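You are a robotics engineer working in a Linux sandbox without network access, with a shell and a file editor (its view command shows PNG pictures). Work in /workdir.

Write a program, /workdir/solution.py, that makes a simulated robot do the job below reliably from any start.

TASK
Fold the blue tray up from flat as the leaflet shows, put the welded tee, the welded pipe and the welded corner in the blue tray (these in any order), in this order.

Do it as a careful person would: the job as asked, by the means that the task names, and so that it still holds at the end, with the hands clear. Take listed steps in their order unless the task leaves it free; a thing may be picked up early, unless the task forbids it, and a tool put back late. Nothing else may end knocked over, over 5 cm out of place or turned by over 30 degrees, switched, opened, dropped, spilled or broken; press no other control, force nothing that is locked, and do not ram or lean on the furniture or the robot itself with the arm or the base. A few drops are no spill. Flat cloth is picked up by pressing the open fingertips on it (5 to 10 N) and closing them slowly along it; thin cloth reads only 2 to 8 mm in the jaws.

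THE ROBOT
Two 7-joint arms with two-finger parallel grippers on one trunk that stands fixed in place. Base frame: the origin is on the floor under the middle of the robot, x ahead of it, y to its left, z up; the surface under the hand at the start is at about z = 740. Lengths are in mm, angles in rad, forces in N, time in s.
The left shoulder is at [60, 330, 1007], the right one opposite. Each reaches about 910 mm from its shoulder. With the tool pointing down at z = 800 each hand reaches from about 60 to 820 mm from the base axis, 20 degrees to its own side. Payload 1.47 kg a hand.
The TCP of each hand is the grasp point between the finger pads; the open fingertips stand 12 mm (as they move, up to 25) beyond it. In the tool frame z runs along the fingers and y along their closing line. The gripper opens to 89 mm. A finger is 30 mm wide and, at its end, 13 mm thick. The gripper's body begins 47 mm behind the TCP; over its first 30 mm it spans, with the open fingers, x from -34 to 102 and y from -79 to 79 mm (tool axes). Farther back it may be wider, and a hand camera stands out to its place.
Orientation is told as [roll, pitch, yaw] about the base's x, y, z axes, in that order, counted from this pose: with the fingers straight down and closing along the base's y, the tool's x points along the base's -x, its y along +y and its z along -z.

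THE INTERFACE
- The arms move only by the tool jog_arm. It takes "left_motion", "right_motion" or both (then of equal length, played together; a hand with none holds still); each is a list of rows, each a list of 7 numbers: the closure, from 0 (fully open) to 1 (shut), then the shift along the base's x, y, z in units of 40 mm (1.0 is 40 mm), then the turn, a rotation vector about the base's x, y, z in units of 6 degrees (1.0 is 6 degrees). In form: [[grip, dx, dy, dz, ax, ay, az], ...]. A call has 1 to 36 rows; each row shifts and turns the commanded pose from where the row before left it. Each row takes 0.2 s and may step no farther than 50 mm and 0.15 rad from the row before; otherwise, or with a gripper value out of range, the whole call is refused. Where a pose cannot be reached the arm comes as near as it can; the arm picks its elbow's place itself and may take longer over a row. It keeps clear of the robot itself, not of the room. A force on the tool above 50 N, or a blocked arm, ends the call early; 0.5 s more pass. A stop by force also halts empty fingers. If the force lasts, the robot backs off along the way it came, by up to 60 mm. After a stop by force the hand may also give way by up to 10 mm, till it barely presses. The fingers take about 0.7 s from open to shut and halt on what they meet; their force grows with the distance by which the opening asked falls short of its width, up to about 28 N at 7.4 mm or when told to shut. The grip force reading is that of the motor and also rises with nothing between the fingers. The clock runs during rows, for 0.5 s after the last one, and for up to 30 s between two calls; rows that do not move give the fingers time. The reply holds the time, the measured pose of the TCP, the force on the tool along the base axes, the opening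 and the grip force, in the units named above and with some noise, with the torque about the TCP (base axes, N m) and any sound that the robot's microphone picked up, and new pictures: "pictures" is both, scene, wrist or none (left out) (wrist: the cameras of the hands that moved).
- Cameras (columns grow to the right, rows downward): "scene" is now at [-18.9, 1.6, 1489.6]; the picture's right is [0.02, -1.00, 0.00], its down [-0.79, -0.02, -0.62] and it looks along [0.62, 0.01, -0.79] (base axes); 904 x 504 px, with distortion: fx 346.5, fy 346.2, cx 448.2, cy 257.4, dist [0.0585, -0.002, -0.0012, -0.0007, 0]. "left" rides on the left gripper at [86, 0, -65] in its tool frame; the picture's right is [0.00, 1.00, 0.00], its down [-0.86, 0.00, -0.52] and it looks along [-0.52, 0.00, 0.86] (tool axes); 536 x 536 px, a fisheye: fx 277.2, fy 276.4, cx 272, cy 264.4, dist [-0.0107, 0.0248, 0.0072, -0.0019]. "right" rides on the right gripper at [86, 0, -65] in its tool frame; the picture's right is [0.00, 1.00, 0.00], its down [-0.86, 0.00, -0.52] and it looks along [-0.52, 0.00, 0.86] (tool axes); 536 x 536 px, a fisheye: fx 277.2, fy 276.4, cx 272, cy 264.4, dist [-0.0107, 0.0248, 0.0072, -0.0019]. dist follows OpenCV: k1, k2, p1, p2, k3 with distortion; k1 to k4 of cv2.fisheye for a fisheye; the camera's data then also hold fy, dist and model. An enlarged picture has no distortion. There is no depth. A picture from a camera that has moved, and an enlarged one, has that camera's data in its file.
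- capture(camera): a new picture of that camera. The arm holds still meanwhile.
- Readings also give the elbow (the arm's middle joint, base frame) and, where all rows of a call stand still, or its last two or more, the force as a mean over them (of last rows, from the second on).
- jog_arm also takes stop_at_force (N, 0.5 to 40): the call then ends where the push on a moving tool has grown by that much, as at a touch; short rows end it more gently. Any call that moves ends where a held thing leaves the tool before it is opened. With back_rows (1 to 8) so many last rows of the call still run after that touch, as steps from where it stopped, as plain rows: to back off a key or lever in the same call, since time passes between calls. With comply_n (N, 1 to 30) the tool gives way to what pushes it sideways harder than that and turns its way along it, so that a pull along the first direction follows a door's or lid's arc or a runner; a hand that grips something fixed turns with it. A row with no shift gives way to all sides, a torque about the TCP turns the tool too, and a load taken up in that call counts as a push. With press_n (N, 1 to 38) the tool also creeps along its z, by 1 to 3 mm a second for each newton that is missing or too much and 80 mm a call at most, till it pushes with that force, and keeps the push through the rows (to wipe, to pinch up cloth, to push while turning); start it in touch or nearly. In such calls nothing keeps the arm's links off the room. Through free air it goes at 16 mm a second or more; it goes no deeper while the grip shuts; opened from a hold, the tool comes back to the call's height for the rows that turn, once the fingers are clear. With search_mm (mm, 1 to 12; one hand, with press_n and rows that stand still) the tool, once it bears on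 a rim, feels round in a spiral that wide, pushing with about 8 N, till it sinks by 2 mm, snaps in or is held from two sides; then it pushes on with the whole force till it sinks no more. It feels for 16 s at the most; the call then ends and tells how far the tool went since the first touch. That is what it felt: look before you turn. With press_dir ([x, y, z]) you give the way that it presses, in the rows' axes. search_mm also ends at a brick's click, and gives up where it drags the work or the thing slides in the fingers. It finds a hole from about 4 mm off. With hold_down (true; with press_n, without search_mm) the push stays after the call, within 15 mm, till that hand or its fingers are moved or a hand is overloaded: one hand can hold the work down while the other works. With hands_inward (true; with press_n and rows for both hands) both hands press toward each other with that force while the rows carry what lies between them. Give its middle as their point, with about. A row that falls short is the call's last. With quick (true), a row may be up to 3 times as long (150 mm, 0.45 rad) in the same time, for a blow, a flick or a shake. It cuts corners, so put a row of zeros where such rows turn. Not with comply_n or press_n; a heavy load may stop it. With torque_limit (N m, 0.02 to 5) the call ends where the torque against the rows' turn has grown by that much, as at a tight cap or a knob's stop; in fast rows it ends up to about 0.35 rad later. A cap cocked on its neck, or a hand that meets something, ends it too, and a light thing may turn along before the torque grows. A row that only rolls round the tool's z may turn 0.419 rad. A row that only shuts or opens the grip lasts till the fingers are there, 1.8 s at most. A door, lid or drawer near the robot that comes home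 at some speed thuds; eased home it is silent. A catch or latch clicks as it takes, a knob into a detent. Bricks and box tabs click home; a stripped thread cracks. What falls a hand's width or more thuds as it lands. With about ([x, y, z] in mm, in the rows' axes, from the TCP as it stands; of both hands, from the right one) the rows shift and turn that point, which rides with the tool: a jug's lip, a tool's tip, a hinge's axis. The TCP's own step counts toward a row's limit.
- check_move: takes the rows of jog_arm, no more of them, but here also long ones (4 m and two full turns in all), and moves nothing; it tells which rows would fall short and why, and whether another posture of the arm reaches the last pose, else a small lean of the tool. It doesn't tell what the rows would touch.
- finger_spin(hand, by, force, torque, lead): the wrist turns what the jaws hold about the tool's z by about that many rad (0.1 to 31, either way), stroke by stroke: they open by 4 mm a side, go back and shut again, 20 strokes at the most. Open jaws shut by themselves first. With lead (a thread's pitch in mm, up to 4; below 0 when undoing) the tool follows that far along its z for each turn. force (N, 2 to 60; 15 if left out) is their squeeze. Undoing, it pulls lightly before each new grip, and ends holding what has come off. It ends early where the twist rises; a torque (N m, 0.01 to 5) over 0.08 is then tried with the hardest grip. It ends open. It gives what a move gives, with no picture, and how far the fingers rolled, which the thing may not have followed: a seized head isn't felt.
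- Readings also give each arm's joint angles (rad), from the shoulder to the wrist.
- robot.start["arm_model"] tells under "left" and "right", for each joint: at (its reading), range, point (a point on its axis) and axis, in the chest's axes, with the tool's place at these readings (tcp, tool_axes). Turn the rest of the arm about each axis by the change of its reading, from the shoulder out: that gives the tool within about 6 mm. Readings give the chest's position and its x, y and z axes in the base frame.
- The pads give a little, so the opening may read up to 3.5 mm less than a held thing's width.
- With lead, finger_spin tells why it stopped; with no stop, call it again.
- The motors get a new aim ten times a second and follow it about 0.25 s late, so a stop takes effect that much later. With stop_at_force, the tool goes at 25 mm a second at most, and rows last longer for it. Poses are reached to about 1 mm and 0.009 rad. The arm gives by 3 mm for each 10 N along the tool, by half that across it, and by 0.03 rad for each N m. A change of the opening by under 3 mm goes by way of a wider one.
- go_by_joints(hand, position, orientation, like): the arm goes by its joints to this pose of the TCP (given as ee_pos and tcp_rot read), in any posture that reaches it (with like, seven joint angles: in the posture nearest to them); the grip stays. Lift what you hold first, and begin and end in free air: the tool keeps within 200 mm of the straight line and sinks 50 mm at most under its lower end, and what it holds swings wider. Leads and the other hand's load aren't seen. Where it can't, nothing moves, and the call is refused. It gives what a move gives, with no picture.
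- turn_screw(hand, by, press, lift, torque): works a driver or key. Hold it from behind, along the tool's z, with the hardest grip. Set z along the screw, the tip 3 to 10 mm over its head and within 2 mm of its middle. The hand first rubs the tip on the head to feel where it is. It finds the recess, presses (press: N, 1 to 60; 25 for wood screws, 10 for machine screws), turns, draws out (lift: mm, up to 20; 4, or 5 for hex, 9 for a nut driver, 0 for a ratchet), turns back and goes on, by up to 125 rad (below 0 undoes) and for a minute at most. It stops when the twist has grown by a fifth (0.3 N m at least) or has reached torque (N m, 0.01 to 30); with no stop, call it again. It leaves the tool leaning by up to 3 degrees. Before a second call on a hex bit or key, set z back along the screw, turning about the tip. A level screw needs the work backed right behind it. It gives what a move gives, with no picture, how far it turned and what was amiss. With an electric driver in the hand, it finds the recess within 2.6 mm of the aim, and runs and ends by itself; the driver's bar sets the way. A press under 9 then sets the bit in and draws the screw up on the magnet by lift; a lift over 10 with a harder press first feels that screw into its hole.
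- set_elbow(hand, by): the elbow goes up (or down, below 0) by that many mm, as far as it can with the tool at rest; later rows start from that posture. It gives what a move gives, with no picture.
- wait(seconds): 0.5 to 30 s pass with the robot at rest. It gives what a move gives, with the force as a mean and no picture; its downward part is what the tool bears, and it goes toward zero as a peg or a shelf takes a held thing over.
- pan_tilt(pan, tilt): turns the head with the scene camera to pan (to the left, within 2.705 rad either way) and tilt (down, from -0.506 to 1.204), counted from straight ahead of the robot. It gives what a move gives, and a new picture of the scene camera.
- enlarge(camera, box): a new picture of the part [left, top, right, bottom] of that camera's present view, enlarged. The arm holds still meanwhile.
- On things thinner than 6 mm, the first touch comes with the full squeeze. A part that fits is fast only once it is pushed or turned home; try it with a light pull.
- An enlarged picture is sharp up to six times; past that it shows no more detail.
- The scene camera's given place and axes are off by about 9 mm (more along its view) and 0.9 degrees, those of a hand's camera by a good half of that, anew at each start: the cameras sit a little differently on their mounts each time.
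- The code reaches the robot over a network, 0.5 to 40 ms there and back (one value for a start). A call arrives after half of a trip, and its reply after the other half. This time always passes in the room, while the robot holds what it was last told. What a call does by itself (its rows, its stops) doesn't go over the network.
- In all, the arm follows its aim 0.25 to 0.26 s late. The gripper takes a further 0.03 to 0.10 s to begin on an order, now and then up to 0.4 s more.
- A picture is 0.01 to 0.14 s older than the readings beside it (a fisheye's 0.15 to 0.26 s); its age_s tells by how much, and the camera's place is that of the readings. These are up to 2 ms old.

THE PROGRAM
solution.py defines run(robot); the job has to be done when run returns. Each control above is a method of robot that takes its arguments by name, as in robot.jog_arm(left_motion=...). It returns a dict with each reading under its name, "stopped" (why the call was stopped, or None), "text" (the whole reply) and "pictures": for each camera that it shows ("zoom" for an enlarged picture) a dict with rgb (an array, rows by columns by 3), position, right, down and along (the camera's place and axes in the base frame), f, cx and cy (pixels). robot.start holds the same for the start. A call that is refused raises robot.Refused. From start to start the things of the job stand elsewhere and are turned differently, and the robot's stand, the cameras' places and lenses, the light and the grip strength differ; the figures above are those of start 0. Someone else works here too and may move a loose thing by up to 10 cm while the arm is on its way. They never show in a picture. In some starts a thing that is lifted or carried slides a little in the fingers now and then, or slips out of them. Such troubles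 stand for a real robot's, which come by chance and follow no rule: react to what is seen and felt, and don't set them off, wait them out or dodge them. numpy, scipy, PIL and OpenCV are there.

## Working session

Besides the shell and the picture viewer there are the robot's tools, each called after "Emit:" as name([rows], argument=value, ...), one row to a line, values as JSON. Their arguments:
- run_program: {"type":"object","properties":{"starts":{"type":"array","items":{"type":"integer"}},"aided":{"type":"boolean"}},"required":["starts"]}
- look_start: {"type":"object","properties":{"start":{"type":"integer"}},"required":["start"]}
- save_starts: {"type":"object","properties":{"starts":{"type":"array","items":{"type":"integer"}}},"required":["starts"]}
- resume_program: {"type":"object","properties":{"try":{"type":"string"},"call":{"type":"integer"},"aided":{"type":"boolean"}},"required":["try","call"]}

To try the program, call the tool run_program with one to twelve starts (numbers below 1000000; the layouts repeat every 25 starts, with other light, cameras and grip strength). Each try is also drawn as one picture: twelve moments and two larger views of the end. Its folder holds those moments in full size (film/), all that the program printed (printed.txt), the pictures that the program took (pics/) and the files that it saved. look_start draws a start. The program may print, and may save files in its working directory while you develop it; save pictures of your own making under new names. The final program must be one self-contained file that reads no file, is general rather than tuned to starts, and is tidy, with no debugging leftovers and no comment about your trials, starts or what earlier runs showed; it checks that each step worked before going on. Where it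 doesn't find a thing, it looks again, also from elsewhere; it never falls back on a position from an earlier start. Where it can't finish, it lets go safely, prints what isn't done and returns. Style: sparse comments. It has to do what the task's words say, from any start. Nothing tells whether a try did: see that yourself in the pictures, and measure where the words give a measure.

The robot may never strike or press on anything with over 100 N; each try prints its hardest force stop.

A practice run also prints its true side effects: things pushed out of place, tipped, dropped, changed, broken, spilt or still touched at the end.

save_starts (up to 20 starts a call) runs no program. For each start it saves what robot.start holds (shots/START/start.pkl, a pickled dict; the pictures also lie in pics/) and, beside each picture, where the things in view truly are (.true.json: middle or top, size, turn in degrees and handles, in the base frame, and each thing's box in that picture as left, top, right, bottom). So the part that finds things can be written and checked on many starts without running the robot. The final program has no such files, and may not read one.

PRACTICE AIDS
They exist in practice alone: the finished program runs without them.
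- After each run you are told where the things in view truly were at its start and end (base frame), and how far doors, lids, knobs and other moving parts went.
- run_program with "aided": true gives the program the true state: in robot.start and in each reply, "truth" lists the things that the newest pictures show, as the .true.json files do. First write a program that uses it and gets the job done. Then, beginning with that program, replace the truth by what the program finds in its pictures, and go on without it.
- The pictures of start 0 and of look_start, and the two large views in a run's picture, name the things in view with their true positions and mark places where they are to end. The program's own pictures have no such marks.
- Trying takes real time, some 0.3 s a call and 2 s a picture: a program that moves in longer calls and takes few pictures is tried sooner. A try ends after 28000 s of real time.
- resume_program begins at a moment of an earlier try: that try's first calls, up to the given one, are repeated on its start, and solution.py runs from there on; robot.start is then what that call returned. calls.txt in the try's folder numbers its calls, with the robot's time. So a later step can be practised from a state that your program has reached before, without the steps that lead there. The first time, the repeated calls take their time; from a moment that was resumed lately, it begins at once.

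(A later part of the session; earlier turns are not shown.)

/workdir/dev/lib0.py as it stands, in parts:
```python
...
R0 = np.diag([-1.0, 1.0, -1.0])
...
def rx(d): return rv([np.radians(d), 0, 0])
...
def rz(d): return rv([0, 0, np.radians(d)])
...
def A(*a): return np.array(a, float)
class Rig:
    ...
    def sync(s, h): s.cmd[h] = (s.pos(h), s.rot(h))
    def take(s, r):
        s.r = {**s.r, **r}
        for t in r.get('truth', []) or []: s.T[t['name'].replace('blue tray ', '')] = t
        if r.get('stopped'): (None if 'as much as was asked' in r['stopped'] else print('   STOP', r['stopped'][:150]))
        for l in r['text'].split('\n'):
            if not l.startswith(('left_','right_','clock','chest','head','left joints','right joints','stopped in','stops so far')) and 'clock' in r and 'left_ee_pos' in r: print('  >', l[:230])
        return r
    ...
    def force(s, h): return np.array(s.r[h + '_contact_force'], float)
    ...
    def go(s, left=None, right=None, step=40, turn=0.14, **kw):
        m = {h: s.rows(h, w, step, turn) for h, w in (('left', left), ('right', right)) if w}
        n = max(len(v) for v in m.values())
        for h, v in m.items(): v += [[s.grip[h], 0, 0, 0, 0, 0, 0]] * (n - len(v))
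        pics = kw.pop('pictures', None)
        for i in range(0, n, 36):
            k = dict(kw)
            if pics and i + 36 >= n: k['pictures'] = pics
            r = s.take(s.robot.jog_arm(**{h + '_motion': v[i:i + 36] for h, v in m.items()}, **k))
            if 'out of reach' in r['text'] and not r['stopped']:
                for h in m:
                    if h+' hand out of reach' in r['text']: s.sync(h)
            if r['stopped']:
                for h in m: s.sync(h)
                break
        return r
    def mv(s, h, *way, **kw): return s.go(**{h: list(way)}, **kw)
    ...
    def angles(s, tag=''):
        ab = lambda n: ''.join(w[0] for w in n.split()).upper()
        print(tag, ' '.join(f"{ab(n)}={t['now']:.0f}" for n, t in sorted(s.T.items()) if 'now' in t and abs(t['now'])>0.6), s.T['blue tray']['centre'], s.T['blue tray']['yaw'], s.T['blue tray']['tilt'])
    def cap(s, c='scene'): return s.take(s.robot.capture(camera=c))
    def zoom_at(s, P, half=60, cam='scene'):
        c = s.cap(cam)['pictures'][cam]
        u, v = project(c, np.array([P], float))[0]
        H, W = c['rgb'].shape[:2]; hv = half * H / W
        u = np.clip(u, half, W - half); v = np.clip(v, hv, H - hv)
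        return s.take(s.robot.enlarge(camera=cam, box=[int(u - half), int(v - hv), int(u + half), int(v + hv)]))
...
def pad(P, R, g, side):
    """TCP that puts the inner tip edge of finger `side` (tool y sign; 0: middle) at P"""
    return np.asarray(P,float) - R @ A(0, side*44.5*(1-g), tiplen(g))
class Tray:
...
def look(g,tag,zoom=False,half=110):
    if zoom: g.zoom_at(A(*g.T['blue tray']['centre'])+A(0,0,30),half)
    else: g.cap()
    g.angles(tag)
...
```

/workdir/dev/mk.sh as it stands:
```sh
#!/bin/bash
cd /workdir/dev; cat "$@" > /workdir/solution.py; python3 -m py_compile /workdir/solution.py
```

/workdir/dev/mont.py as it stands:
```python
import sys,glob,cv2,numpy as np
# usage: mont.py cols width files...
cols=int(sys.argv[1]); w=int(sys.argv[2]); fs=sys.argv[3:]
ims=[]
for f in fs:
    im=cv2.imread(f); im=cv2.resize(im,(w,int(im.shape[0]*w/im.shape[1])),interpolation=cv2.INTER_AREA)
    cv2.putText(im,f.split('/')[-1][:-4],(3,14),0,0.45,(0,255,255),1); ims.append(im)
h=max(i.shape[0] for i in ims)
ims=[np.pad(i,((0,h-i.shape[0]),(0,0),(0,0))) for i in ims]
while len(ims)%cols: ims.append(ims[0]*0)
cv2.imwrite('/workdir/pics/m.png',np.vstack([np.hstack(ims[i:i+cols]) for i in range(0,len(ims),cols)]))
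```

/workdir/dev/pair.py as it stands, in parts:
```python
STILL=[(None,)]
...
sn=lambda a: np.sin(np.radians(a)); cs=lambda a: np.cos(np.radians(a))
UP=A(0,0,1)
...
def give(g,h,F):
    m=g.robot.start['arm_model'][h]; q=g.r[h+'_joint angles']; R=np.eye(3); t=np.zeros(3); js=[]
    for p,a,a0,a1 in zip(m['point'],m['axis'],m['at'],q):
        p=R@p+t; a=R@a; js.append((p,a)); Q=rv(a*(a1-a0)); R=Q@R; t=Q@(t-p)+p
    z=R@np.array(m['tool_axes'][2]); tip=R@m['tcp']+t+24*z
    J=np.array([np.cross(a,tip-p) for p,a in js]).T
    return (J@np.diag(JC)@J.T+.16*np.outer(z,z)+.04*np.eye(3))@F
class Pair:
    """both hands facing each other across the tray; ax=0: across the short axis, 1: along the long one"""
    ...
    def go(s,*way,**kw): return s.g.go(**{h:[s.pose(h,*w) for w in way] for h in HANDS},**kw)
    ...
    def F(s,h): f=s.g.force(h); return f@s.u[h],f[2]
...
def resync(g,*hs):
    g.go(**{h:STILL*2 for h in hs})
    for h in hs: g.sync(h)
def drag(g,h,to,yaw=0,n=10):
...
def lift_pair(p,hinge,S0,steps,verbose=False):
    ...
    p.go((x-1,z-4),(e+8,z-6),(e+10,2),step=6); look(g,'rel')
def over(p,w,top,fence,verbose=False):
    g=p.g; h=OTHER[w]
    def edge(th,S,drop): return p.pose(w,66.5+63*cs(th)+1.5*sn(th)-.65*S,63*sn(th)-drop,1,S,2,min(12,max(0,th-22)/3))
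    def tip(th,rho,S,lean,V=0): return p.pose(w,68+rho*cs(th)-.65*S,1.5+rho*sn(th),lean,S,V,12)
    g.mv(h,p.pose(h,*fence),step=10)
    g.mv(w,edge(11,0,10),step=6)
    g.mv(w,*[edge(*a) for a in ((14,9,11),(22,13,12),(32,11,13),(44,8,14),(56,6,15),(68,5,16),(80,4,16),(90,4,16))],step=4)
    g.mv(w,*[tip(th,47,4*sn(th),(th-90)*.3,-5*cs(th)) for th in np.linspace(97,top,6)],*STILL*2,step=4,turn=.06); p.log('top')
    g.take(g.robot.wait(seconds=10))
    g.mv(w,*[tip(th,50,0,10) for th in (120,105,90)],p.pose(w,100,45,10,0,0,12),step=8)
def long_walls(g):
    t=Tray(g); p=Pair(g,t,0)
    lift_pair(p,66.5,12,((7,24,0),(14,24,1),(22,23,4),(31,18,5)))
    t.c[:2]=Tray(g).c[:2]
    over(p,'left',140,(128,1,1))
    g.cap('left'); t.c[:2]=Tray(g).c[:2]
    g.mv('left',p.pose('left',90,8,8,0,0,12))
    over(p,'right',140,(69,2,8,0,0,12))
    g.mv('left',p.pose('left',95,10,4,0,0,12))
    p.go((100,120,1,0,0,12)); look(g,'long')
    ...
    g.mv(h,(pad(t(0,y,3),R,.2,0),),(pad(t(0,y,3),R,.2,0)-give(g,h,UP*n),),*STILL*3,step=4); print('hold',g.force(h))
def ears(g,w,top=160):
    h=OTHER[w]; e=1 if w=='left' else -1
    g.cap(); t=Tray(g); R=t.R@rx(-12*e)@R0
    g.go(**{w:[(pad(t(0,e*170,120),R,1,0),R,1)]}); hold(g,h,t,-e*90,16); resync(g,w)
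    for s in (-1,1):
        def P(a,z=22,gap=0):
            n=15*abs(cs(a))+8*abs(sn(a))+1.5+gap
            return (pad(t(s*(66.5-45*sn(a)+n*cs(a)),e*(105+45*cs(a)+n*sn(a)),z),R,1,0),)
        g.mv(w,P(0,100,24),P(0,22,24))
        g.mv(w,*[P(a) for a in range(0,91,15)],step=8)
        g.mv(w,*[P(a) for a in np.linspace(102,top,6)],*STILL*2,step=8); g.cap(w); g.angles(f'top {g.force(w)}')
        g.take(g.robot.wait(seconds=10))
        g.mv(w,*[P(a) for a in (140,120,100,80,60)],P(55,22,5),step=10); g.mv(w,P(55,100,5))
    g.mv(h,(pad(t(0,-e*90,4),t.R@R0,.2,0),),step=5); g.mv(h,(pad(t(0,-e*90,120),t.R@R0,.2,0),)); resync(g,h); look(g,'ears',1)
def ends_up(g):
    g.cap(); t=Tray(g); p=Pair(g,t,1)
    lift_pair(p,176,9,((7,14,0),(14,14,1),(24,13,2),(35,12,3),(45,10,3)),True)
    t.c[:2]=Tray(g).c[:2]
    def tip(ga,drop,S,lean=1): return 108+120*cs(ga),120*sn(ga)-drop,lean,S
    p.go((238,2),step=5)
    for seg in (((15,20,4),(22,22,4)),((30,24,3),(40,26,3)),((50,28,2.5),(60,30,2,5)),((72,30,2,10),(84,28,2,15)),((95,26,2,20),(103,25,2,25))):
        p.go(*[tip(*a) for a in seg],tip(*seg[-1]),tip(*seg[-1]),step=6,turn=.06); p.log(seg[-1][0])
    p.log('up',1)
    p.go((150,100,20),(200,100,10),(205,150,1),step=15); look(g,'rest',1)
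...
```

```bash
cd /workdir; head -26 runs/026_start7/printed.txt | cut -c1-220
```

```text
   STOP stopped in row 3 (left hand): the held thing left the tool; the commanded pose is now the measured one
drag  [505.0, 56.0, 741.0] -91.0 0
31 l 120 30.6 F 18.3 5.0 | r 122 30.4 F 22.1 5.8 | BW=30 FW=29 [504.0, 56.0, 741.0] -91.0 0
rel BW=10 FW=10 [507.0, 55.0, 741.0] -91.0 0
top l 32 32.8 F 5.5 5.2 | r 129 0.1 F 4.5 1.2 | BW=138 FW=10 LBE=-3 RBE=-3 [506.0, 58.0, 741.0] -90.0 0
top l 73 4.7 F 4.1 1.5 | r 29 32.3 F 4.3 5.0 | BW=91 FW=137 LBE=-1 LFE=-2 RBE=-1 RFE=-2 [516.0, 56.0, 741.0] -89.0 0
long BW=83 FW=82 LBE=-1 LFE=-1 RBE=-1 RFE=-1 [513.0, 56.0, 741.0] -89.0 0
hold [ 2.3  0.  12. ]
top [ 0.4 -0.1 -0.5] BW=82 FW=76 LBE=-1 LFE=158 RBE=-1 RFE=-1 [513.0, 57.0, 741.0] -89.0 0
top [ 0.3  0.6 -0.1] BW=77 FW=76 LBE=155 LFE=94 RBE=-1 RFE=-1 [512.0, 57.0, 741.0] -89.0 0
   STOP stopped in row 3 (right hand): the held thing left the tool; the commanded pose is now the measured one
ears BW=77 FW=76 LBE=92 LFE=94 RBE=-1 RFE=-1 [512.0, 57.0, 741.0] -89.0 0
hold [ 4.4 -1.9 11.5]
top [ 1.6 -0.2  0.4] BW=77 FW=77 LBE=92 LFE=94 RBE=-1 RFE=153 [511.0, 58.0, 741.0] -89.0 0
top [-0.9 -0.8  0.4] BW=76 FW=77 LBE=92 LFE=94 RBE=158 RFE=91 [511.0, 58.0, 741.0] -89.0 0
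   STOP stopped in row 3 (left hand): the held thing left the tool; the commanded pose is now the measured one
ears BW=67 FW=77 LBE=92 LFE=94 RBE=76 RFE=91 [511.0, 58.0, 741.0] -89.0 0
0 l 239 -0.1 F 8.5 1.2 | r 240 -0.0 F 11.0 2.0 | BW=67 FW=77 LBE=92 LFE=94 RBE=76 RFE=91 [510.0, 58.0, 741.0] -89.0 0
1 l 239 6.8 F 8.8 0.4 | r 238 7.1 F 8.6 0.2 | BW=67 FW=77 LBE=92 LFE=94 LIW=1 LOW=2 LWT=1 RBE=76 RFE=91 RIW=1 ROW=2 RWT=1 [511.0, 58.0, 741.0] -89.0 0
7 l 238 7.6 F 14.2 0.9 | r 239 7.0 F 13.1 1.1 | BW=67 FW=77 LBE=92 LFE=94 LIW=2 LOW=2 LWT=2 RBE=76 RFE=91 RIW=1 ROW=2 RWT=1 [511.0, 58.0, 741.0] -89.0 0
14 l 237 13.7 F 12.7 1.9 | r 237 14.6 F 14.4 2.7 | BW=67 FW=77 LBE=92 LFE=94 LIW=6 LWT=6 RBE=76 RFE=91 RIW=7 RWT=6 [511.0, 58.0, 741.0] -89.0 0
24 l 234 25.2 F 13.5 3.5 | r 234 24.6 F 14.5 3.2 | BW=67 FW=77 LBE=92 LFE=94 LIW=12 LWT=11 RBE=76 RFE=91 RIW=12 RWT=11 [511.0, 58.0, 741.0] -89.0 0
35 l 229 34.4 F 13.4 5.2 | r 229 35.2 F 14.2 6.9 | BW=67 FW=77 LBE=92 LFE=94 LIW=19 LWT=14 RBE=76 RFE=91 RIW=20 RWT=14 [511.0, 58.0, 741.0] -89.0 0
45 l 223 42.1 F 12.9 9.5 | r 222 43.7 F 13.8 10.4 | BW=67 FW=77 LBE=92 LFE=94 LIW=30 LWT=12 RBE=76 RFE=91 RIW=34 RWT=10 [511.0, 58.0, 741.0] -89.0 0
rel BW=67 FW=77 LBE=92 LFE=94 LIW=11 RBE=76 RFE=90 RIW=13 [511.0, 57.0, 742.0] -89.0 0
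22 l 217 23.7 F 2.2 0.1 | r 217 23.9 F 2.9 0.0 | BW=67 FW=76 LBE=92 LFE=93 LIW=20 LOW=3 LWT=6 RBE=77 RFE=90 RIW=41 ROW=9 RWT=15 [513.0, 42.0, 741.0] -89.0 0
```

```bash
cd /workdir; sed -n 27,31p runs/026_start7/printed.txt | cut -c1-220; ls runs/026_start7/pics/*zoom.png | tr '\n' ' '; python3 dev/mont.py 2 760 $(ls runs/026_start7/pics/*zoom.png | sed -n '2,7p')
```

```text
40 l 197 52.5 F 1.8 0.6 | r 199 51.7 F 1.3 0.7 | BW=67 FW=76 LBE=92 LFE=93 LIW=22 LOW=13 LWT=9 RBE=77 RFE=90 RIW=41 ROW=28 RWT=15 [512.0, 34.0, 743.0] -89.0 1
60 l 167 74.4 F 1.7 0.7 | r 168 75.0 F 1.2 0.4 | BW=67 FW=76 LBE=92 LFE=93 LIW=35 LOW=21 LWT=17 RBE=77 RFE=90 RIW=26 ROW=59 RWT=8 [512.0, 33.0, 741.0] -89.0 0
84 l 119 91.5 F 1.0 -0.4 | r 120 92.8 F 1.1 0.8 | BW=67 FW=76 LBE=92 LFE=93 LIW=28 LOW=47 LWT=13 RBE=100 RFE=107 RIW=31 ROW=94 RWT=11 [513.0, 18.0, 741.0] -89.0 0
103 l 80 93.0 F 0.7 0.7 | r 81 94.0 F 1.9 2.9 | BW=67 FW=75 LBE=92 LFE=93 LIW=23 LOW=75 LWT=10 RBE=110 RFE=127 RIW=44 ROW=98 RWT=18 [513.0, 19.0, 741.0] -89.0 0
up l 80 93.0 F 0.7 0.7 | r 81 94.0 F 1.9 2.9 | BW=67 FW=75 LBE=92 LFE=93 LIW=23 LOW=75 LWT=10 RBE=110 RFE=127 RIW=44 ROW=98 RWT=18 [513.0, 19.0, 741.0] -89.0 0
runs/026_start7/pics/087_zoom.png runs/026_start7/pics/116_zoom.png runs/026_start7/pics/168_zoom.png runs/026_start7/pics/171_zoom.png runs/026_start7/pics/182_zoom.png runs/026_start7/pics/193_zoom.png runs/026_start7/pics/207_zoom.png runs/026_start7/pics/212_zoom.png 
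```

View /workdir/pics/m.png

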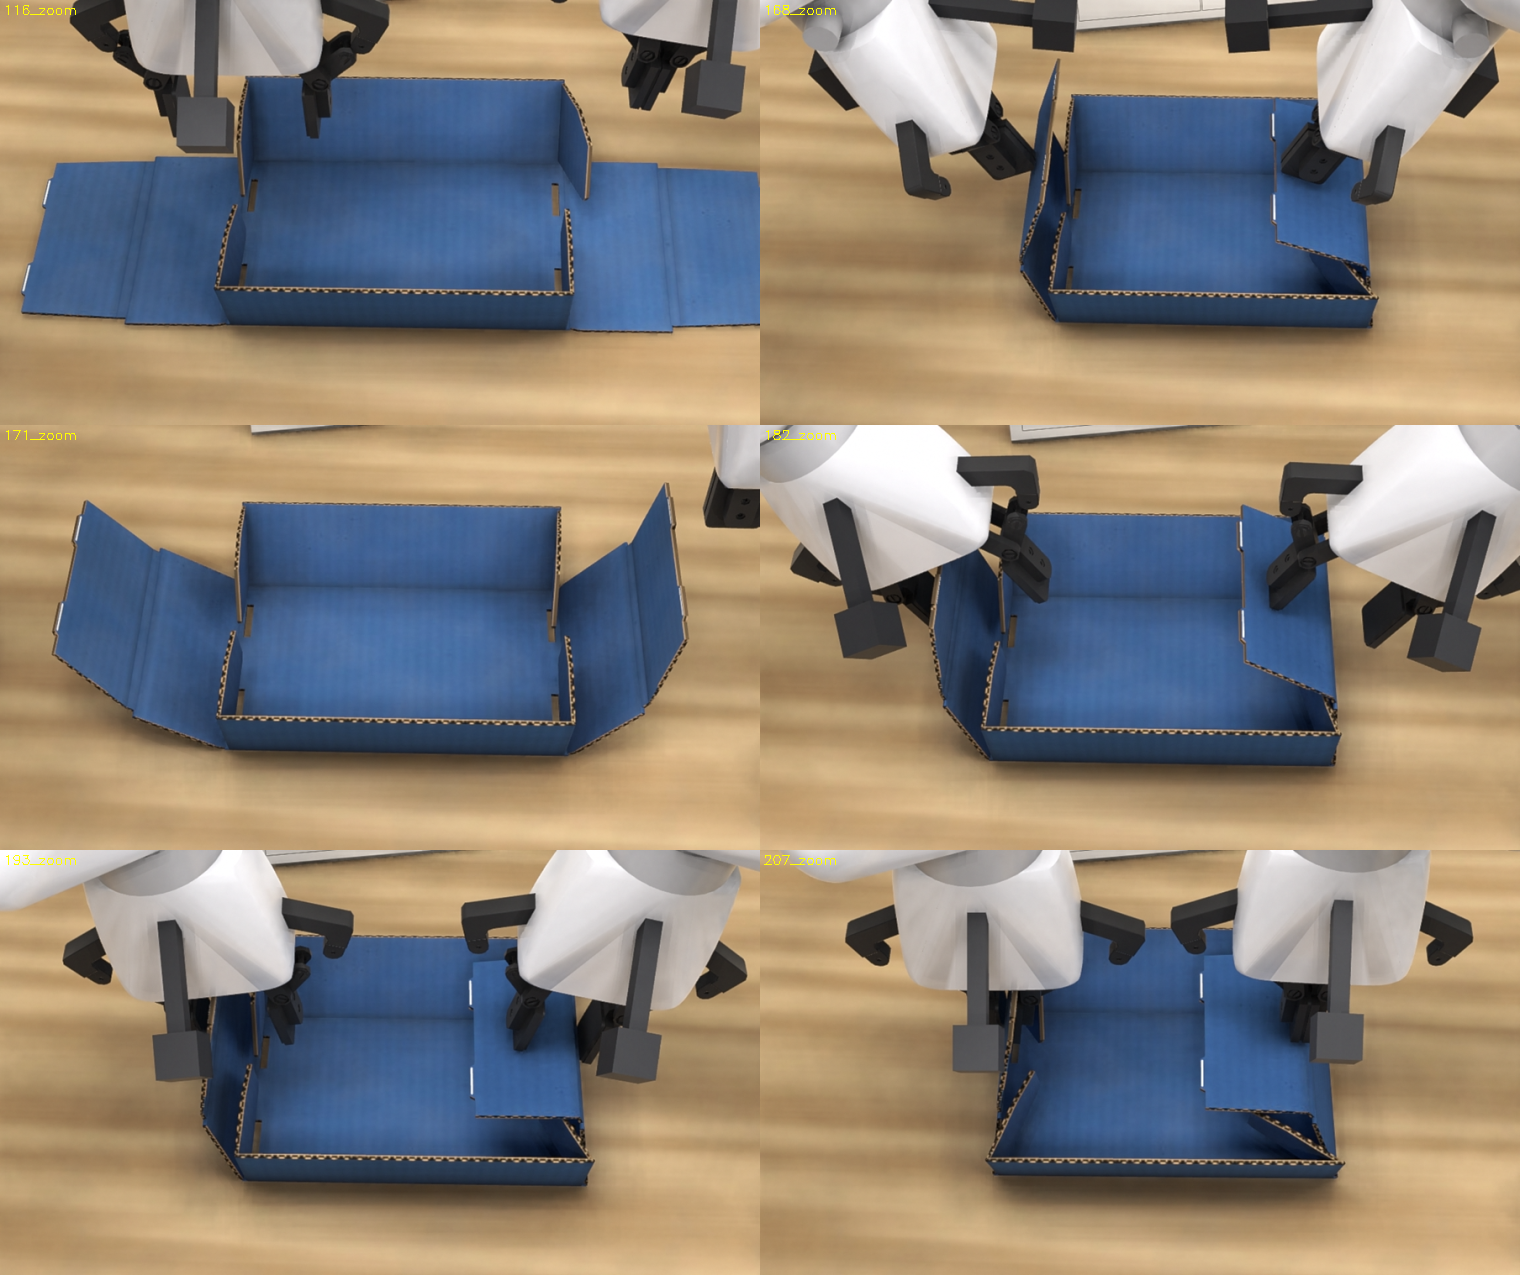

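```bash
cd /workdir; python3 - <<'EOF'
s=open('dev/pair.py').read()
a=s.index("def ends_up(g):"); b=s.index("LOG=[]")
s=s[:a]+'''def ends_lift(g):
    g.cap(); t=Tray(g); p=Pair(g,t,1)
    lift_pair(p,176,9,((7,14,0),(14,14,1),(24,13,2),(35,13,5),(47,12,8)))
    p.go((250,130))
def grip_wall(g,h):
    g.cap(); t=Tray(g); e=1 if h=='left' else -1
    R=t.R@rx(-e*8)@rz(90*e)@R0
    g.mv(h,(t(68,e*58,140),R,.5)); resync(g,h)
    g.mv(h,(t(68,e*58,48),),(t(66.5,e*58,48),None,1),*STILL*4,step=20); look(g,'grip %.1f'%g.r[h+'_gripper_width'])
def let_go(g,h):
    g.mv(h,(None,None,.55),*STILL*3); g.mv(h,(g.cmd[h][0]+UP*100,))
def nudge(g,w):
    g.cap(); t=Tray(g); e=1 if w=='left' else -1; R=t.R@rz(90*e)@R0
    P=lambda x,z: (pad(t(x,e*85,z),R,1,0),R,1)
    g.mv(w,P(-108,130),P(-108,45)); g.mv(w,P(-73,45),P(-90,45),step=4); g.mv(w,P(-108,45),P(-108,130)); look(g,'nudge')
def end_up(g,w):
    g.cap(); t=Tray(g); p=Pair(g,t,1)
    def tip(ga,drop,S,lean=1): return p.pose(w,108+121*cs(ga),121*sn(ga)-drop,lean,S)
    g.mv(w,p.pose(w,252,130),p.pose(w,252,20)); resync(g,w); g.mv(w,p.pose(w,250,1),p.pose(w,238,1),step=6)
    for seg in (((8,12,3),(15,14,4),(22,16,4)),((30,20,3),(40,24,3)),((50,28,2.5),(60,30,2,5),(72,30,2,10)),((84,28,2,15),(95,26,2,20),(105,25,2,25))):
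        g.mv(w,*[tip(*a) for a in seg],*STILL*2,step=6,turn=.06); g.cap(w); g.angles(f'{seg[-1][0]} {g.force(w)}')
    g.mv(w,p.pose(w,150,100,20),p.pose(w,200,100,10),p.pose(w,215,150,1),step=15); look(g,'rest',1)
def roll(g,h):
    g.cap(); t=Tray(g); e=1 if h=='left' else -1
    def pose(u,z,w,lam,F=(0,0)):
        R=t.R@rx(-e*lam)@R0; c=1-w/89
        return pad(t(0,e*(108+u),z),R,c,-e)-give(g,h,t.R@A(0,e*F[0],F[1])),R,c
    def at(ph,th,lam,V,slack=0,d=38):
        b=th+np.interp(ph,(0,45,90),(20,35,90))
        u,z=63.5*cs(th)+7*cs(b)-d*cs(ph)-1.5*sn(ph),1.5+63.5*sn(th)+7*sn(b)-d*sn(ph)+1.5*cs(ph)
        w=(1.5+z*cs(th)/sn(th)-u)/(cs(lam)+sn(lam)*cs(th)/sn(th))
        return pose(u,z,w+slack,lam,(0,V))
    def log(tag,pic=0):
        g.cap(h)
        if pic: g.zoom_at(t(0,e*60,40),80)
        g.angles(f"{tag} {g.force(h)} w {g.r[h+'_gripper_width']}")
    g.mv(h,pose(105,150,62,0),pose(105,75,62,30)); resync(g,h)
    g.mv(h,pose(45,85,62,30),pose(10,96,62,30),pose(-20,100,62,30,(2,1)),at(-30,90,30,3,14),*STILL*2,step=8); log(-30)
    g.mv(h,at(-15,90,30,4,12),at(0,89,30,4,4),*STILL*2,step=4); log(0,1)
    for a in ((10,85,27,4),(25,85,22,4),(40,85,15,3),(55,86,8,2),(70,88,3,1),(85,90,0,1)):
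        g.mv(h,at(*a),*STILL*2,step=3,turn=.04); log(a[0],a[0] in (40,70))
        if np.linalg.norm(g.force(h))>25: break
    else:
        g.mv(h,(None,None,1),*STILL*4); log('shut',1)
    g.mv(h,(None,None,.5),*STILL*3); g.mv(h,(g.cmd[h][0]+UP*110,)); log('free',1)
'''+s[b:]
s=s.replace("def ears(g,w,top=160)","def ears(g,w,top=150)").replace("step=8); g.cap(w); g.angles(f'top {g.force(w)}')\n        g.take(g.robot.wait(seconds=10))","step=8)")
s=s.replace("def over(p,w,top,fence,verbose=False)","def over(p,w,top,fence,force=0)").replace("    g.take(g.robot.wait(seconds=10))\n    g.mv(w,*[tip(th,50,0,10)","    if force: g.mv(w,tip(150,47,3,15,force),*STILL*2,step=2); p.log('forced')\n    g.take(g.robot.wait(seconds=30))\n    g.mv(w,*[tip(th,50,0,10)").replace("(69,2,8,0,0,12))","(69,2,8,0,0,12),25)")
open('dev/pair.py','w').write(s)
s=open('dev/lib0.py').read()
s=s.replace("""                for h in m: s.sync(h)
                break""","""                for h in m: s.sync(h)
                if 'left the tool' in r['stopped'] and 'press_n' not in kw: return s.go(**{h:[(*goal[h],s.grip[h])] for h in m},step=step,turn=turn,**kw)
                break""").replace("        n = max(len(v) for v in m.values())\n","        n = max(len(v) for v in m.values()); goal=dict(s.cmd)\n")
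s=s.replace("if r.get('stopped'): (None if 'as much as was asked' in r['stopped']","if r.get('stopped'): (None if 'left the tool' in r['stopped']")
s=s.replace("if 'now' in t and abs(t['now'])>0.6), s.T['blue tray']['centre'], s.T['blue tray']['yaw'], s.T['blue tray']['tilt'])","if 'now' in t and abs(t['now'])>1.6), '%d %d %d/%d'%(*s.T['blue tray']['centre'][:2], s.T['blue tray']['yaw'], s.T['blue tray']['tilt']))")
open('dev/lib0.py','w').write(s)
EOF
cat > dev/e13.py <<'EOF'
def run(robot):
    g = Rig(robot); g.cap('left')
    drag(g,'left',(490,50))
    long_walls(g)
    g.mv('right',(A(420,-150,900),)); ears(g,'left'); ears(g,'right')
    ends_lift(g)
    grip_wall(g,'right'); nudge(g,'left'); end_up(g,'left'); roll(g,'left')
EOF
dev/mk.sh lib0.py clear.py pair.py e13.py
```

```text
(no output)
```

Emit:
run_program(starts=[7], aided=true)

```text
start 7: the program ran to its end; ended at 282 s after 173 calls; force stops 0; side effects: tray back is still touched; picture: runs/027_start7/film.png
truly, at the start (base frame, mm): blue tray middle [565.0, 71.0, 741.0], turned -92.0 degrees; welded tee middle [566.0, 444.0, 758.0], turned -146.0 degrees; blue tray inside top [569.0, 71.0, 743.0], turned -92.0 degrees; welded pipe middle [515.0, -297.0, 760.0], turned 98.0 degrees; welded corner middle [431.0, -246.0, 758.0], turned -140.0 degrees; blue tray right front ear middle [463.0, -60.0, 741.0], turned to 0.0 degrees (shut 90.0, open 0.0); blue tray right inner wall middle [556.0, -138.0, 741.0], turned to 0.0 degrees (shut 90.0, open 0.0); blue tray right wall top middle [558.0, -103.0, 741.0], turned to 0.0 degrees (shut 90.0, open 0.0); blue tray left front ear middle [474.0, 210.0, 741.0], turned to 0.0 degrees (shut 90.0, open 0.0); blue tray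 right outer wall middle [559.0, -69.0, 741.0], turned to 0.0 degrees (shut 90.0, open 0.0); blue tray front wall middle [467.0, 75.0, 741.0], turned to 0.0 degrees (shut 90.0, open 0.0); blue tray left outer wall middle [570.0, 211.0, 741.0], turned to 0.0 degrees (shut 90.0, open 0.0); blue tray left wall top middle [572.0, 246.0, 741.0], turned to 0.0 degrees (shut 90.0, open 0.0); blue tray left inner wall middle [573.0, 280.0, 741.0], turned to 0.0 degrees (shut 90.0, open 0.0); blue tray right back ear middle [656.0, -67.0, 741.0], turned to 0.0 degrees (shut 90.0, open 0.0); blue tray left back ear middle [667.0, 202.0, 741.0], turned to 0.0 degrees (shut 90.0, open 0.0)
truly, at the end (base frame, mm): blue tray middle [520.0, 55.0, 742.0], turned -91.0 degrees; welded tee middle [566.0, 444.0, 758.0], turned -146.0 degrees; blue tray inside top [524.0, 55.0, 743.0], turned -91.0 degrees; welded pipe middle [515.0, -297.0, 760.0], turned 98.0 degrees; welded corner middle [431.0, -246.0, 758.0], turned -140.0 degrees; blue tray back wall middle [586.0, 54.0, 773.0], turned to 89.8 degrees (shut 90.0, open 0.0); blue tray right back ear middle [555.0, -58.0, 772.0], turned to 75.5 degrees (shut 90.0, open 0.0); blue tray right outer wall middle [517.0, -85.0, 742.0], turned to 0.5 degrees (shut 90.0, open 0.0); blue tray left back ear middle [563.0, 175.0, 772.0], turned to 58.8 degrees (shut 90.0, open 0.0); blue tray right wall top middle [516.0, -119.0, 742.0], turned to -0.4 degrees (shut 90.0, open 0.0); blue tray left outer wall middle [523.0, 195.0, 742.0], turned to 0.0 degrees (shut 90.0, open 0.0); blue tray right inner wall middle [515.0, -153.0, 748.0], turned to 11.2 degrees (shut 90.0, open 0.0); blue tray left inner wall middle [524.0, 259.0, 759.0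], turned to 32.2 degrees (shut 90.0, open 0.0); blue tray left wall top middle [524.0, 230.0, 742.0], turned to 0.9 degrees (shut 90.0, open 0.0); blue tray front wall middle [422.0, 58.0, 742.0], turned to 0.8 degrees (shut 90.0, open 0.0); blue tray right front ear middle [420.0, -77.0, 742.0], turned to 0.4 degrees (shut 90.0, open 0.0)
truly, parts that move: blue tray right front ear turns from 90 (shut) to 0 (open) degrees: 0 at the start, 0 to 0.4 on the way, 0.4 at the end; blue tray right inner wall turns from 90 (shut) to 0 (open) degrees: 0 at the start, 0 to 31 on the way, 11.2 at the end; blue tray right wall top turns from 90 (shut) to 0 (open) degrees: 0 at the start, -0.4 to 13.6 on the way, -0.4 at the end; blue tray left front ear turns from 90 (shut) to 0 (open) degrees: 0 at the start, 0 to 0.4 on the way, 0.1 at the end; blue tray right outer wall turns from 90 (shut) to 0 (open) degrees: 0 at the start, -0.1 to 0.8 on the way, 0.5 at the end; blue tray front wall turns from 90 (shut) to 0 (open) degrees: 0 at the start, 0 to 1 on the way, 0.8 at the end; blue tray left outer wall turns from 90 (shut) to 0 (open) degrees: 0 at the start, -0.1 to 5.7 on the way, 0 at the end; blue tray left wall top turns from 90 (shut) to 0 (open) degrees: 0 at the start, -0.3 to 15.5 on the way, 0.9 at the end
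drag  507 56 -91/0
31 l 129 30.7 F 26.3 -0.1 | r 129 27.3 F 27.1 -0.2 |  507 58 -90/1
rel  509 56 -92/0
top l 34 33.1 F 2.5 8.0 | r 128 1.1 F 1.9 0.2 | BW=138 LBE=-4 RBE=-4 510 54 -92/0
top l 74 5.0 F 1.3 4.8 | r 29 30.5 F 0.4 0.1 | BW=83 517 56 -91/0
forced l 74 5.0 F 1.9 4.2 | r 31 11.0 F -1.2 4.7 | BW=83 517 56 -91/0
long BW=83 517 56 -91/0
hold [ 2.9 -1.  12.8]
ears BW=78 LBE=59 516 56 -91/0
hold [ 2.6 -0.7 15.1]
ears BW=78 LBE=59 RBE=76 516 56 -91/0
47 l 222 43.9 F 12.8 10.1 | r 222 42.9 F 14.0 9.8 | BW=78 LBE=59 LIW=34 LWT=10 RBE=76 RIW=31 RWT=11 518 56 -91/0
rel BW=78 LBE=59 LIW=13 RBE=76 RIW=11 518 55 -91/0
grip 2.6 BW=90 LBE=59 LIW=13 RBE=76 RIW=11 520 56 -91/0
nudge BW=90 LBE=59 LIW=13 RBE=76 RIW=11 520 56 -91/0
22 [-0.5  4.8  0.7] BW=90 LBE=59 LIW=30 LWT=10 RBE=76 RIW=11 521 52 -91/0
40 [-1.4  1.5 -0.2] BW=89 LBE=59 LIW=46 LOW=6 LWT=16 RBE=76 RIW=11 520 54 -91/0
72 [ 0.3 -0.1  0.5] BW=90 LBE=59 LIW=32 RBE=76 RIW=11 520 56 -91/0
105 [0.4 0.7 0. ] BW=90 LBE=59 LIW=32 RBE=76 RIW=11 520 56 -91/0
rest BW=90 LBE=59 LIW=32 RBE=76 RIW=11 520 56 -91/0
-30 [0.3 0.3 0.6] w 55.2 BW=90 LBE=59 LIW=32 RBE=76 RIW=11 520 55 -91/0
0 [ 0.7 -0.4 -0.6] w 52.6 BW=90 LBE=59 LIW=32 RBE=76 RIW=11 520 55 -91/0
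10 [-0.1 -0.1 -0.2] w 44.4 BW=90 LBE=59 LIW=32 RBE=76 RIW=11 520 55 -91/0
25 [-0.3  0.4  0.4] w 40.4 BW=90 LBE=59 LIW=32 RBE=76 RIW=11 520 55 -91/0
40 [-0.4  0.1 -0.6] w 34.5 BW=90 LBE=59 LIW=32 RBE=76 RIW=11 520 55 -91/0
55 [0.7 0.4 0. ] w 27.1 BW=90 LBE=59 LIW=32 RBE=76 RIW=11 520 55 -91/0
70 [-0.3  0.4  1.2] w 21.3 BW=90 LBE=59 LIW=32 RBE=76 RIW=11 520 55 -91/0
85 [0.  0.  0.2] w 13.2 BW=90 LBE=59 LIW=32 RBE=76 RIW=11 520 55 -91/0
shut [-0.5  0.6 -0.5] w 0.0 BW=90 LBE=59 LIW=32 RBE=76 RIW=11 520 55 -91/0
free [-0.7 -0.3 -0.2] w 44.1 BW=90 LBE=59 LIW=32 RBE=76 RIW=11 520 55 -91/0
```

```bash
cd /workdir; head -16 runs/027_start7/printed.txt | cut -c1-220
```

```text
drag  507 56 -91/0
31 l 129 30.7 F 26.3 -0.1 | r 129 27.3 F 27.1 -0.2 |  507 58 -90/1
rel  509 56 -92/0
top l 34 33.1 F 2.5 8.0 | r 128 1.1 F 1.9 0.2 | BW=138 LBE=-4 RBE=-4 510 54 -92/0
top l 74 5.0 F 1.3 4.8 | r 29 30.5 F 0.4 0.1 | BW=83 517 56 -91/0
forced l 74 5.0 F 1.9 4.2 | r 31 11.0 F -1.2 4.7 | BW=83 517 56 -91/0
long BW=83 517 56 -91/0
hold [ 2.9 -1.  12.8]
ears BW=78 LBE=59 516 56 -91/0
hold [ 2.6 -0.7 15.1]
ears BW=78 LBE=59 RBE=76 516 56 -91/0
47 l 222 43.9 F 12.8 10.1 | r 222 42.9 F 14.0 9.8 | BW=78 LBE=59 LIW=34 LWT=10 RBE=76 RIW=31 RWT=11 518 56 -91/0
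rel BW=78 LBE=59 LIW=13 RBE=76 RIW=11 518 55 -91/0
grip 2.6 BW=90 LBE=59 LIW=13 RBE=76 RIW=11 520 56 -91/0
nudge BW=90 LBE=59 LIW=13 RBE=76 RIW=11 520 56 -91/0
22 [-0.5  4.8  0.7] BW=90 LBE=59 LIW=30 LWT=10 RBE=76 RIW=11 521 52 -91/0
```

```bash
cd /workdir; ls; ls dev; cat dev/lib0.py; cat dev/clear.py
```

```text
__pycache__
dev
pics
runs
shots
solution.py
start0
arms.py
clear.py
e1.py
e10.py
e11.py
e12.py
e13.py
e2.py
e3.py
e4.py
e5.py
e6.py
e7.py
e8.py
e9.py
kin.py
lib0.py
mk.sh
mont.py
pair.py
steps.py
import numpy as np, cv2, pickle, time
from scipy.spatial.transform import Rotation as Rot
np.set_printoptions(precision=1, suppress=True, linewidth=200)
R0 = np.diag([-1.0, 1.0, -1.0])
HANDS = ('left', 'right')
def rv(v): return Rot.from_rotvec(np.asarray(v, float)).as_matrix()
def rx(d): return rv([np.radians(d), 0, 0])
def ry(d): return rv([0, np.radians(d), 0])
def rz(d): return rv([0, 0, np.radians(d)])
def logr(R): return Rot.from_matrix(R).as_rotvec()
def A(*a): return np.array(a, float)
class Rig:
    def __init__(s, robot):
        s.robot = robot; s.r = robot.start; s.T = {}
        s.grip = {h: float(np.clip(1 - s.r[h + '_gripper_width'] / 89, 0, 1)) for h in HANDS}
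        s.take(s.r); s.cmd={}
        for h in HANDS: s.sync(h)
        s.camtool={}
        for h in HANDS:
            c=s.r.get('pictures',{}).get(h)
            if c is None: c=s.cap(h)['pictures'][h]
            R=s.rot(h); c={k:v for k,v in c.items() if k!='rgb'}
            c.update(position=R.T@(c['position']-s.pos(h)),right=R.T@c['right'],down=R.T@c['down'],along=R.T@c['along']); s.camtool[h]=c
    def sync(s, h): s.cmd[h] = (s.pos(h), s.rot(h))
    def take(s, r):
        s.r = {**s.r, **r}
        for t in r.get('truth', []) or []: s.T[t['name'].replace('blue tray ', '')] = t
        if r.get('stopped'): (None if 'left the tool' in r['stopped'] else print('   STOP', r['stopped'][:150]))
        for l in r['text'].split('\n'):
            if not l.startswith(('left_','right_','clock','chest','head','left joints','right joints','stopped in','stops so far')) and 'clock' in r and 'left_ee_pos' in r: print('  >', l[:230])
        return r
    def pos(s, h): return np.array(s.r[h + '_ee_pos'], float)
    def rot(s, h): return Rot.from_euler('xyz', s.r[h + '_tcp_rot']).as_matrix() @ R0
    def force(s, h): return np.array(s.r[h + '_contact_force'], float)
    def rows(s, h, way, step, turn):
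        (p, R), g = s.cmd[h], s.grip[h]
        out = []
        for w in way:
            q = p if w[0] is None else np.asarray(w[0], float)
            Q = R if len(w) < 2 or w[1] is None else w[1]
            g = g if len(w) < 3 or w[2] is None else w[2]
            st = step if len(w) < 4 else w[3]
            d, a = q - p, logr(Q @ R.T)
            n = max(1, int(np.ceil(max(np.linalg.norm(d) / st, np.linalg.norm(a) / turn))))
            out += [[g, *(d / n / 40), *(np.degrees(a) / n / 6)]] * n
            p, R = q, Q
        s.grip[h] = g; s.cmd[h] = (p, R)
        return [[float(x) for x in r] for r in out]
    def go(s, left=None, right=None, step=40, turn=0.14, **kw):
        m = {h: s.rows(h, w, step, turn) for h, w in (('left', left), ('right', right)) if w}
        n = max(len(v) for v in m.values()); goal=dict(s.cmd)
        for h, v in m.items(): v += [[s.grip[h], 0, 0, 0, 0, 0, 0]] * (n - len(v))
        pics = kw.pop('pictures', None)
        for i in range(0, n, 36):
            k = dict(kw)
            if pics and i + 36 >= n: k['pictures'] = pics
            r = s.take(s.robot.jog_arm(**{h + '_motion': v[i:i + 36] for h, v in m.items()}, **k))
            if 'out of reach' in r['text'] and not r['stopped']:
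                for h in m:
                    if h+' hand out of reach' in r['text']: s.sync(h)
            if r['stopped']:
                for h in m: s.sync(h)
                if 'left the tool' in r['stopped'] and 'press_n' not in kw: return s.go(**{h:[(*goal[h],s.grip[h])] for h in m},step=step,turn=turn,**kw)
                break
        return r
    def mv(s, h, *way, **kw): return s.go(**{h: list(way)}, **kw)
    def say(s, h, tag=''):
        print(tag, h[0], 'p', s.pos(h), 'rpy', np.degrees(s.r[h + '_tcp_rot']), 'F', s.force(h), 'w', s.r[h + '_gripper_width'], 't', s.r['clock'])
    def angles(s, tag=''):
        ab = lambda n: ''.join(w[0] for w in n.split()).upper()
        print(tag, ' '.join(f"{ab(n)}={t['now']:.0f}" for n, t in sorted(s.T.items()) if 'now' in t and abs(t['now'])>1.6), '%d %d %d/%d'%(*s.T['blue tray']['centre'][:2], s.T['blue tray']['yaw'], s.T['blue tray']['tilt']))
    def cap(s, c='scene'): return s.take(s.robot.capture(camera=c))
    def zoom_at(s, P, half=60, cam='scene'):
        c = s.cap(cam)['pictures'][cam]
        u, v = project(c, np.array([P], float))[0]
        H, W = c['rgb'].shape[:2]; hv = half * H / W
        u = np.clip(u, half, W - half); v = np.clip(v, hv, H - hv)
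        return s.take(s.robot.enlarge(camera=cam, box=[int(u - half), int(v - hv), int(u + half), int(v + hv)]))
def project(c, P):
    M = np.array([c['right'], c['down'], c['along']])
    X = (P - c['position']) @ M.T
    d = c.get('dist'); fy = c.get('fy', c['f'])
    if c.get('model') == 'fisheye':
        r = np.hypot(X[:, 0], X[:, 1]) + 1e-9; th = np.arctan2(r, X[:, 2])
        k = th * (1 + d[0] * th**2 + d[1] * th**4 + d[2] * th**6 + d[3] * th**8) / r
        x, y = X[:, 0] * k, X[:, 1] * k
    else:
        x, y = X[:, 0] / X[:, 2], X[:, 1] / X[:, 2]
        if d is not None:
            r2 = x * x + y * y; k = 1 + d[0] * r2 + d[1] * r2**2 + d[4] * r2**3
            x, y = x * k + 2 * d[2] * x * y + d[3] * (r2 + 2 * x * x), y * k + d[2] * (r2 + 2 * y * y) + 2 * d[3] * x * y
    return np.c_[c['f'] * x + c['cx'], fy * y + c['cy']]

def tiplen(g): return float(np.interp(g,[0,.125,.25,.375,.5,.75,1],[12.4,16.3,19.5,22,23.9,25.3,24.5]))
def pad(P, R, g, side):
    """TCP that puts the inner tip edge of finger `side` (tool y sign; 0: middle) at P"""
    return np.asarray(P,float) - R @ A(0, side*44.5*(1-g), tiplen(g))
class Tray:
    def __init__(s, g):
        t=g.T['blue tray']; s.a=(t['yaw']-90+90)%180-90; s.R=rz(s.a); s.c=A(*t['centre'][:2],740)
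    def __call__(s,x,y,z): return s.c+s.R@A(x,y,z)
def look(g,tag,zoom=False,half=110):
    if zoom: g.zoom_at(A(*g.T['blue tray']['centre'])+A(0,0,30),half)
    else: g.cap()
    g.angles(tag)
def tipzoom(g,h,side,half=45):
    p=g.pos(h)+g.rot(h)@A(0,side*g.r[h+'_gripper_width']/2,tiplen(1-g.r[h+'_gripper_width']/89))
    c=dict(g.camtool[h]); R=g.rot(h)
    c.update(position=g.pos(h)+R@c['position'],right=R@c['right'],down=R@c['down'],along=R@c['along'])
    u,v=project(c,p[None])[0]; u=np.clip(u,half,536-half); v=np.clip(v,half,536-half)
    return g.take(g.robot.enlarge(camera=h,box=[int(u-half),int(v-half),int(u+half),int(v+half)]))
BOXES=[((-29,29),(-50,50),(-100,-47)),((-38,38),(-50,50),(-215,-100)),((-8,8),(-81,81),(-100,-36)),((68,104),(-16,16),(-104,-60)),((25,70),(-6,6),(-130,-90)),((-67,-30),(-22,22),(-145,-95)),((-15,15),(-14,14),(-47,24.5))]
_B=np.array(BOXES,float)
_P=np.vstack([np.array(np.meshgrid(*[np.linspace(a,b,max(2,int((b-a)/12)+1)) for a,b in bx])).reshape(3,-1).T for bx in BOXES])
def gap(a,b):
    X=((_P@a[1].T+a[0])-b[0])@b[1]
    d=np.maximum(np.maximum(_B[None,:,:,0]-X[:,None],X[:,None]-_B[None,:,:,1]),0)
    return np.linalg.norm(d,axis=2).min()
_jog=Rig.go
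def _go(s,left=None,right=None,**kw):
    p={h:list(s.cmd[h]) for h in HANDS}; keep=dict(s.cmd),dict(s.grip)
    m={h:s.rows(h,w,kw.get('step',40),kw.get('turn',.14)) for h,w in (('left',left),('right',right)) if w}
    s.cmd,s.grip=keep; worst=1e9
    for i in range(max(len(v) for v in m.values())):
        for h,v in m.items():
            if i<len(v): p[h]=[p[h][0]+40*np.array(v[i][1:4]),rv(np.radians(6*np.array(v[i][4:])))@p[h][1]]
        if np.linalg.norm(p['left'][0]-p['right'][0])<330: worst=min(worst,gap(p['left'],p['right']))
    if worst<15: print('   !! hand gap %.0f'%worst)
    return _jog(s,left=left,right=right,**kw)
Rig.go=_go
```

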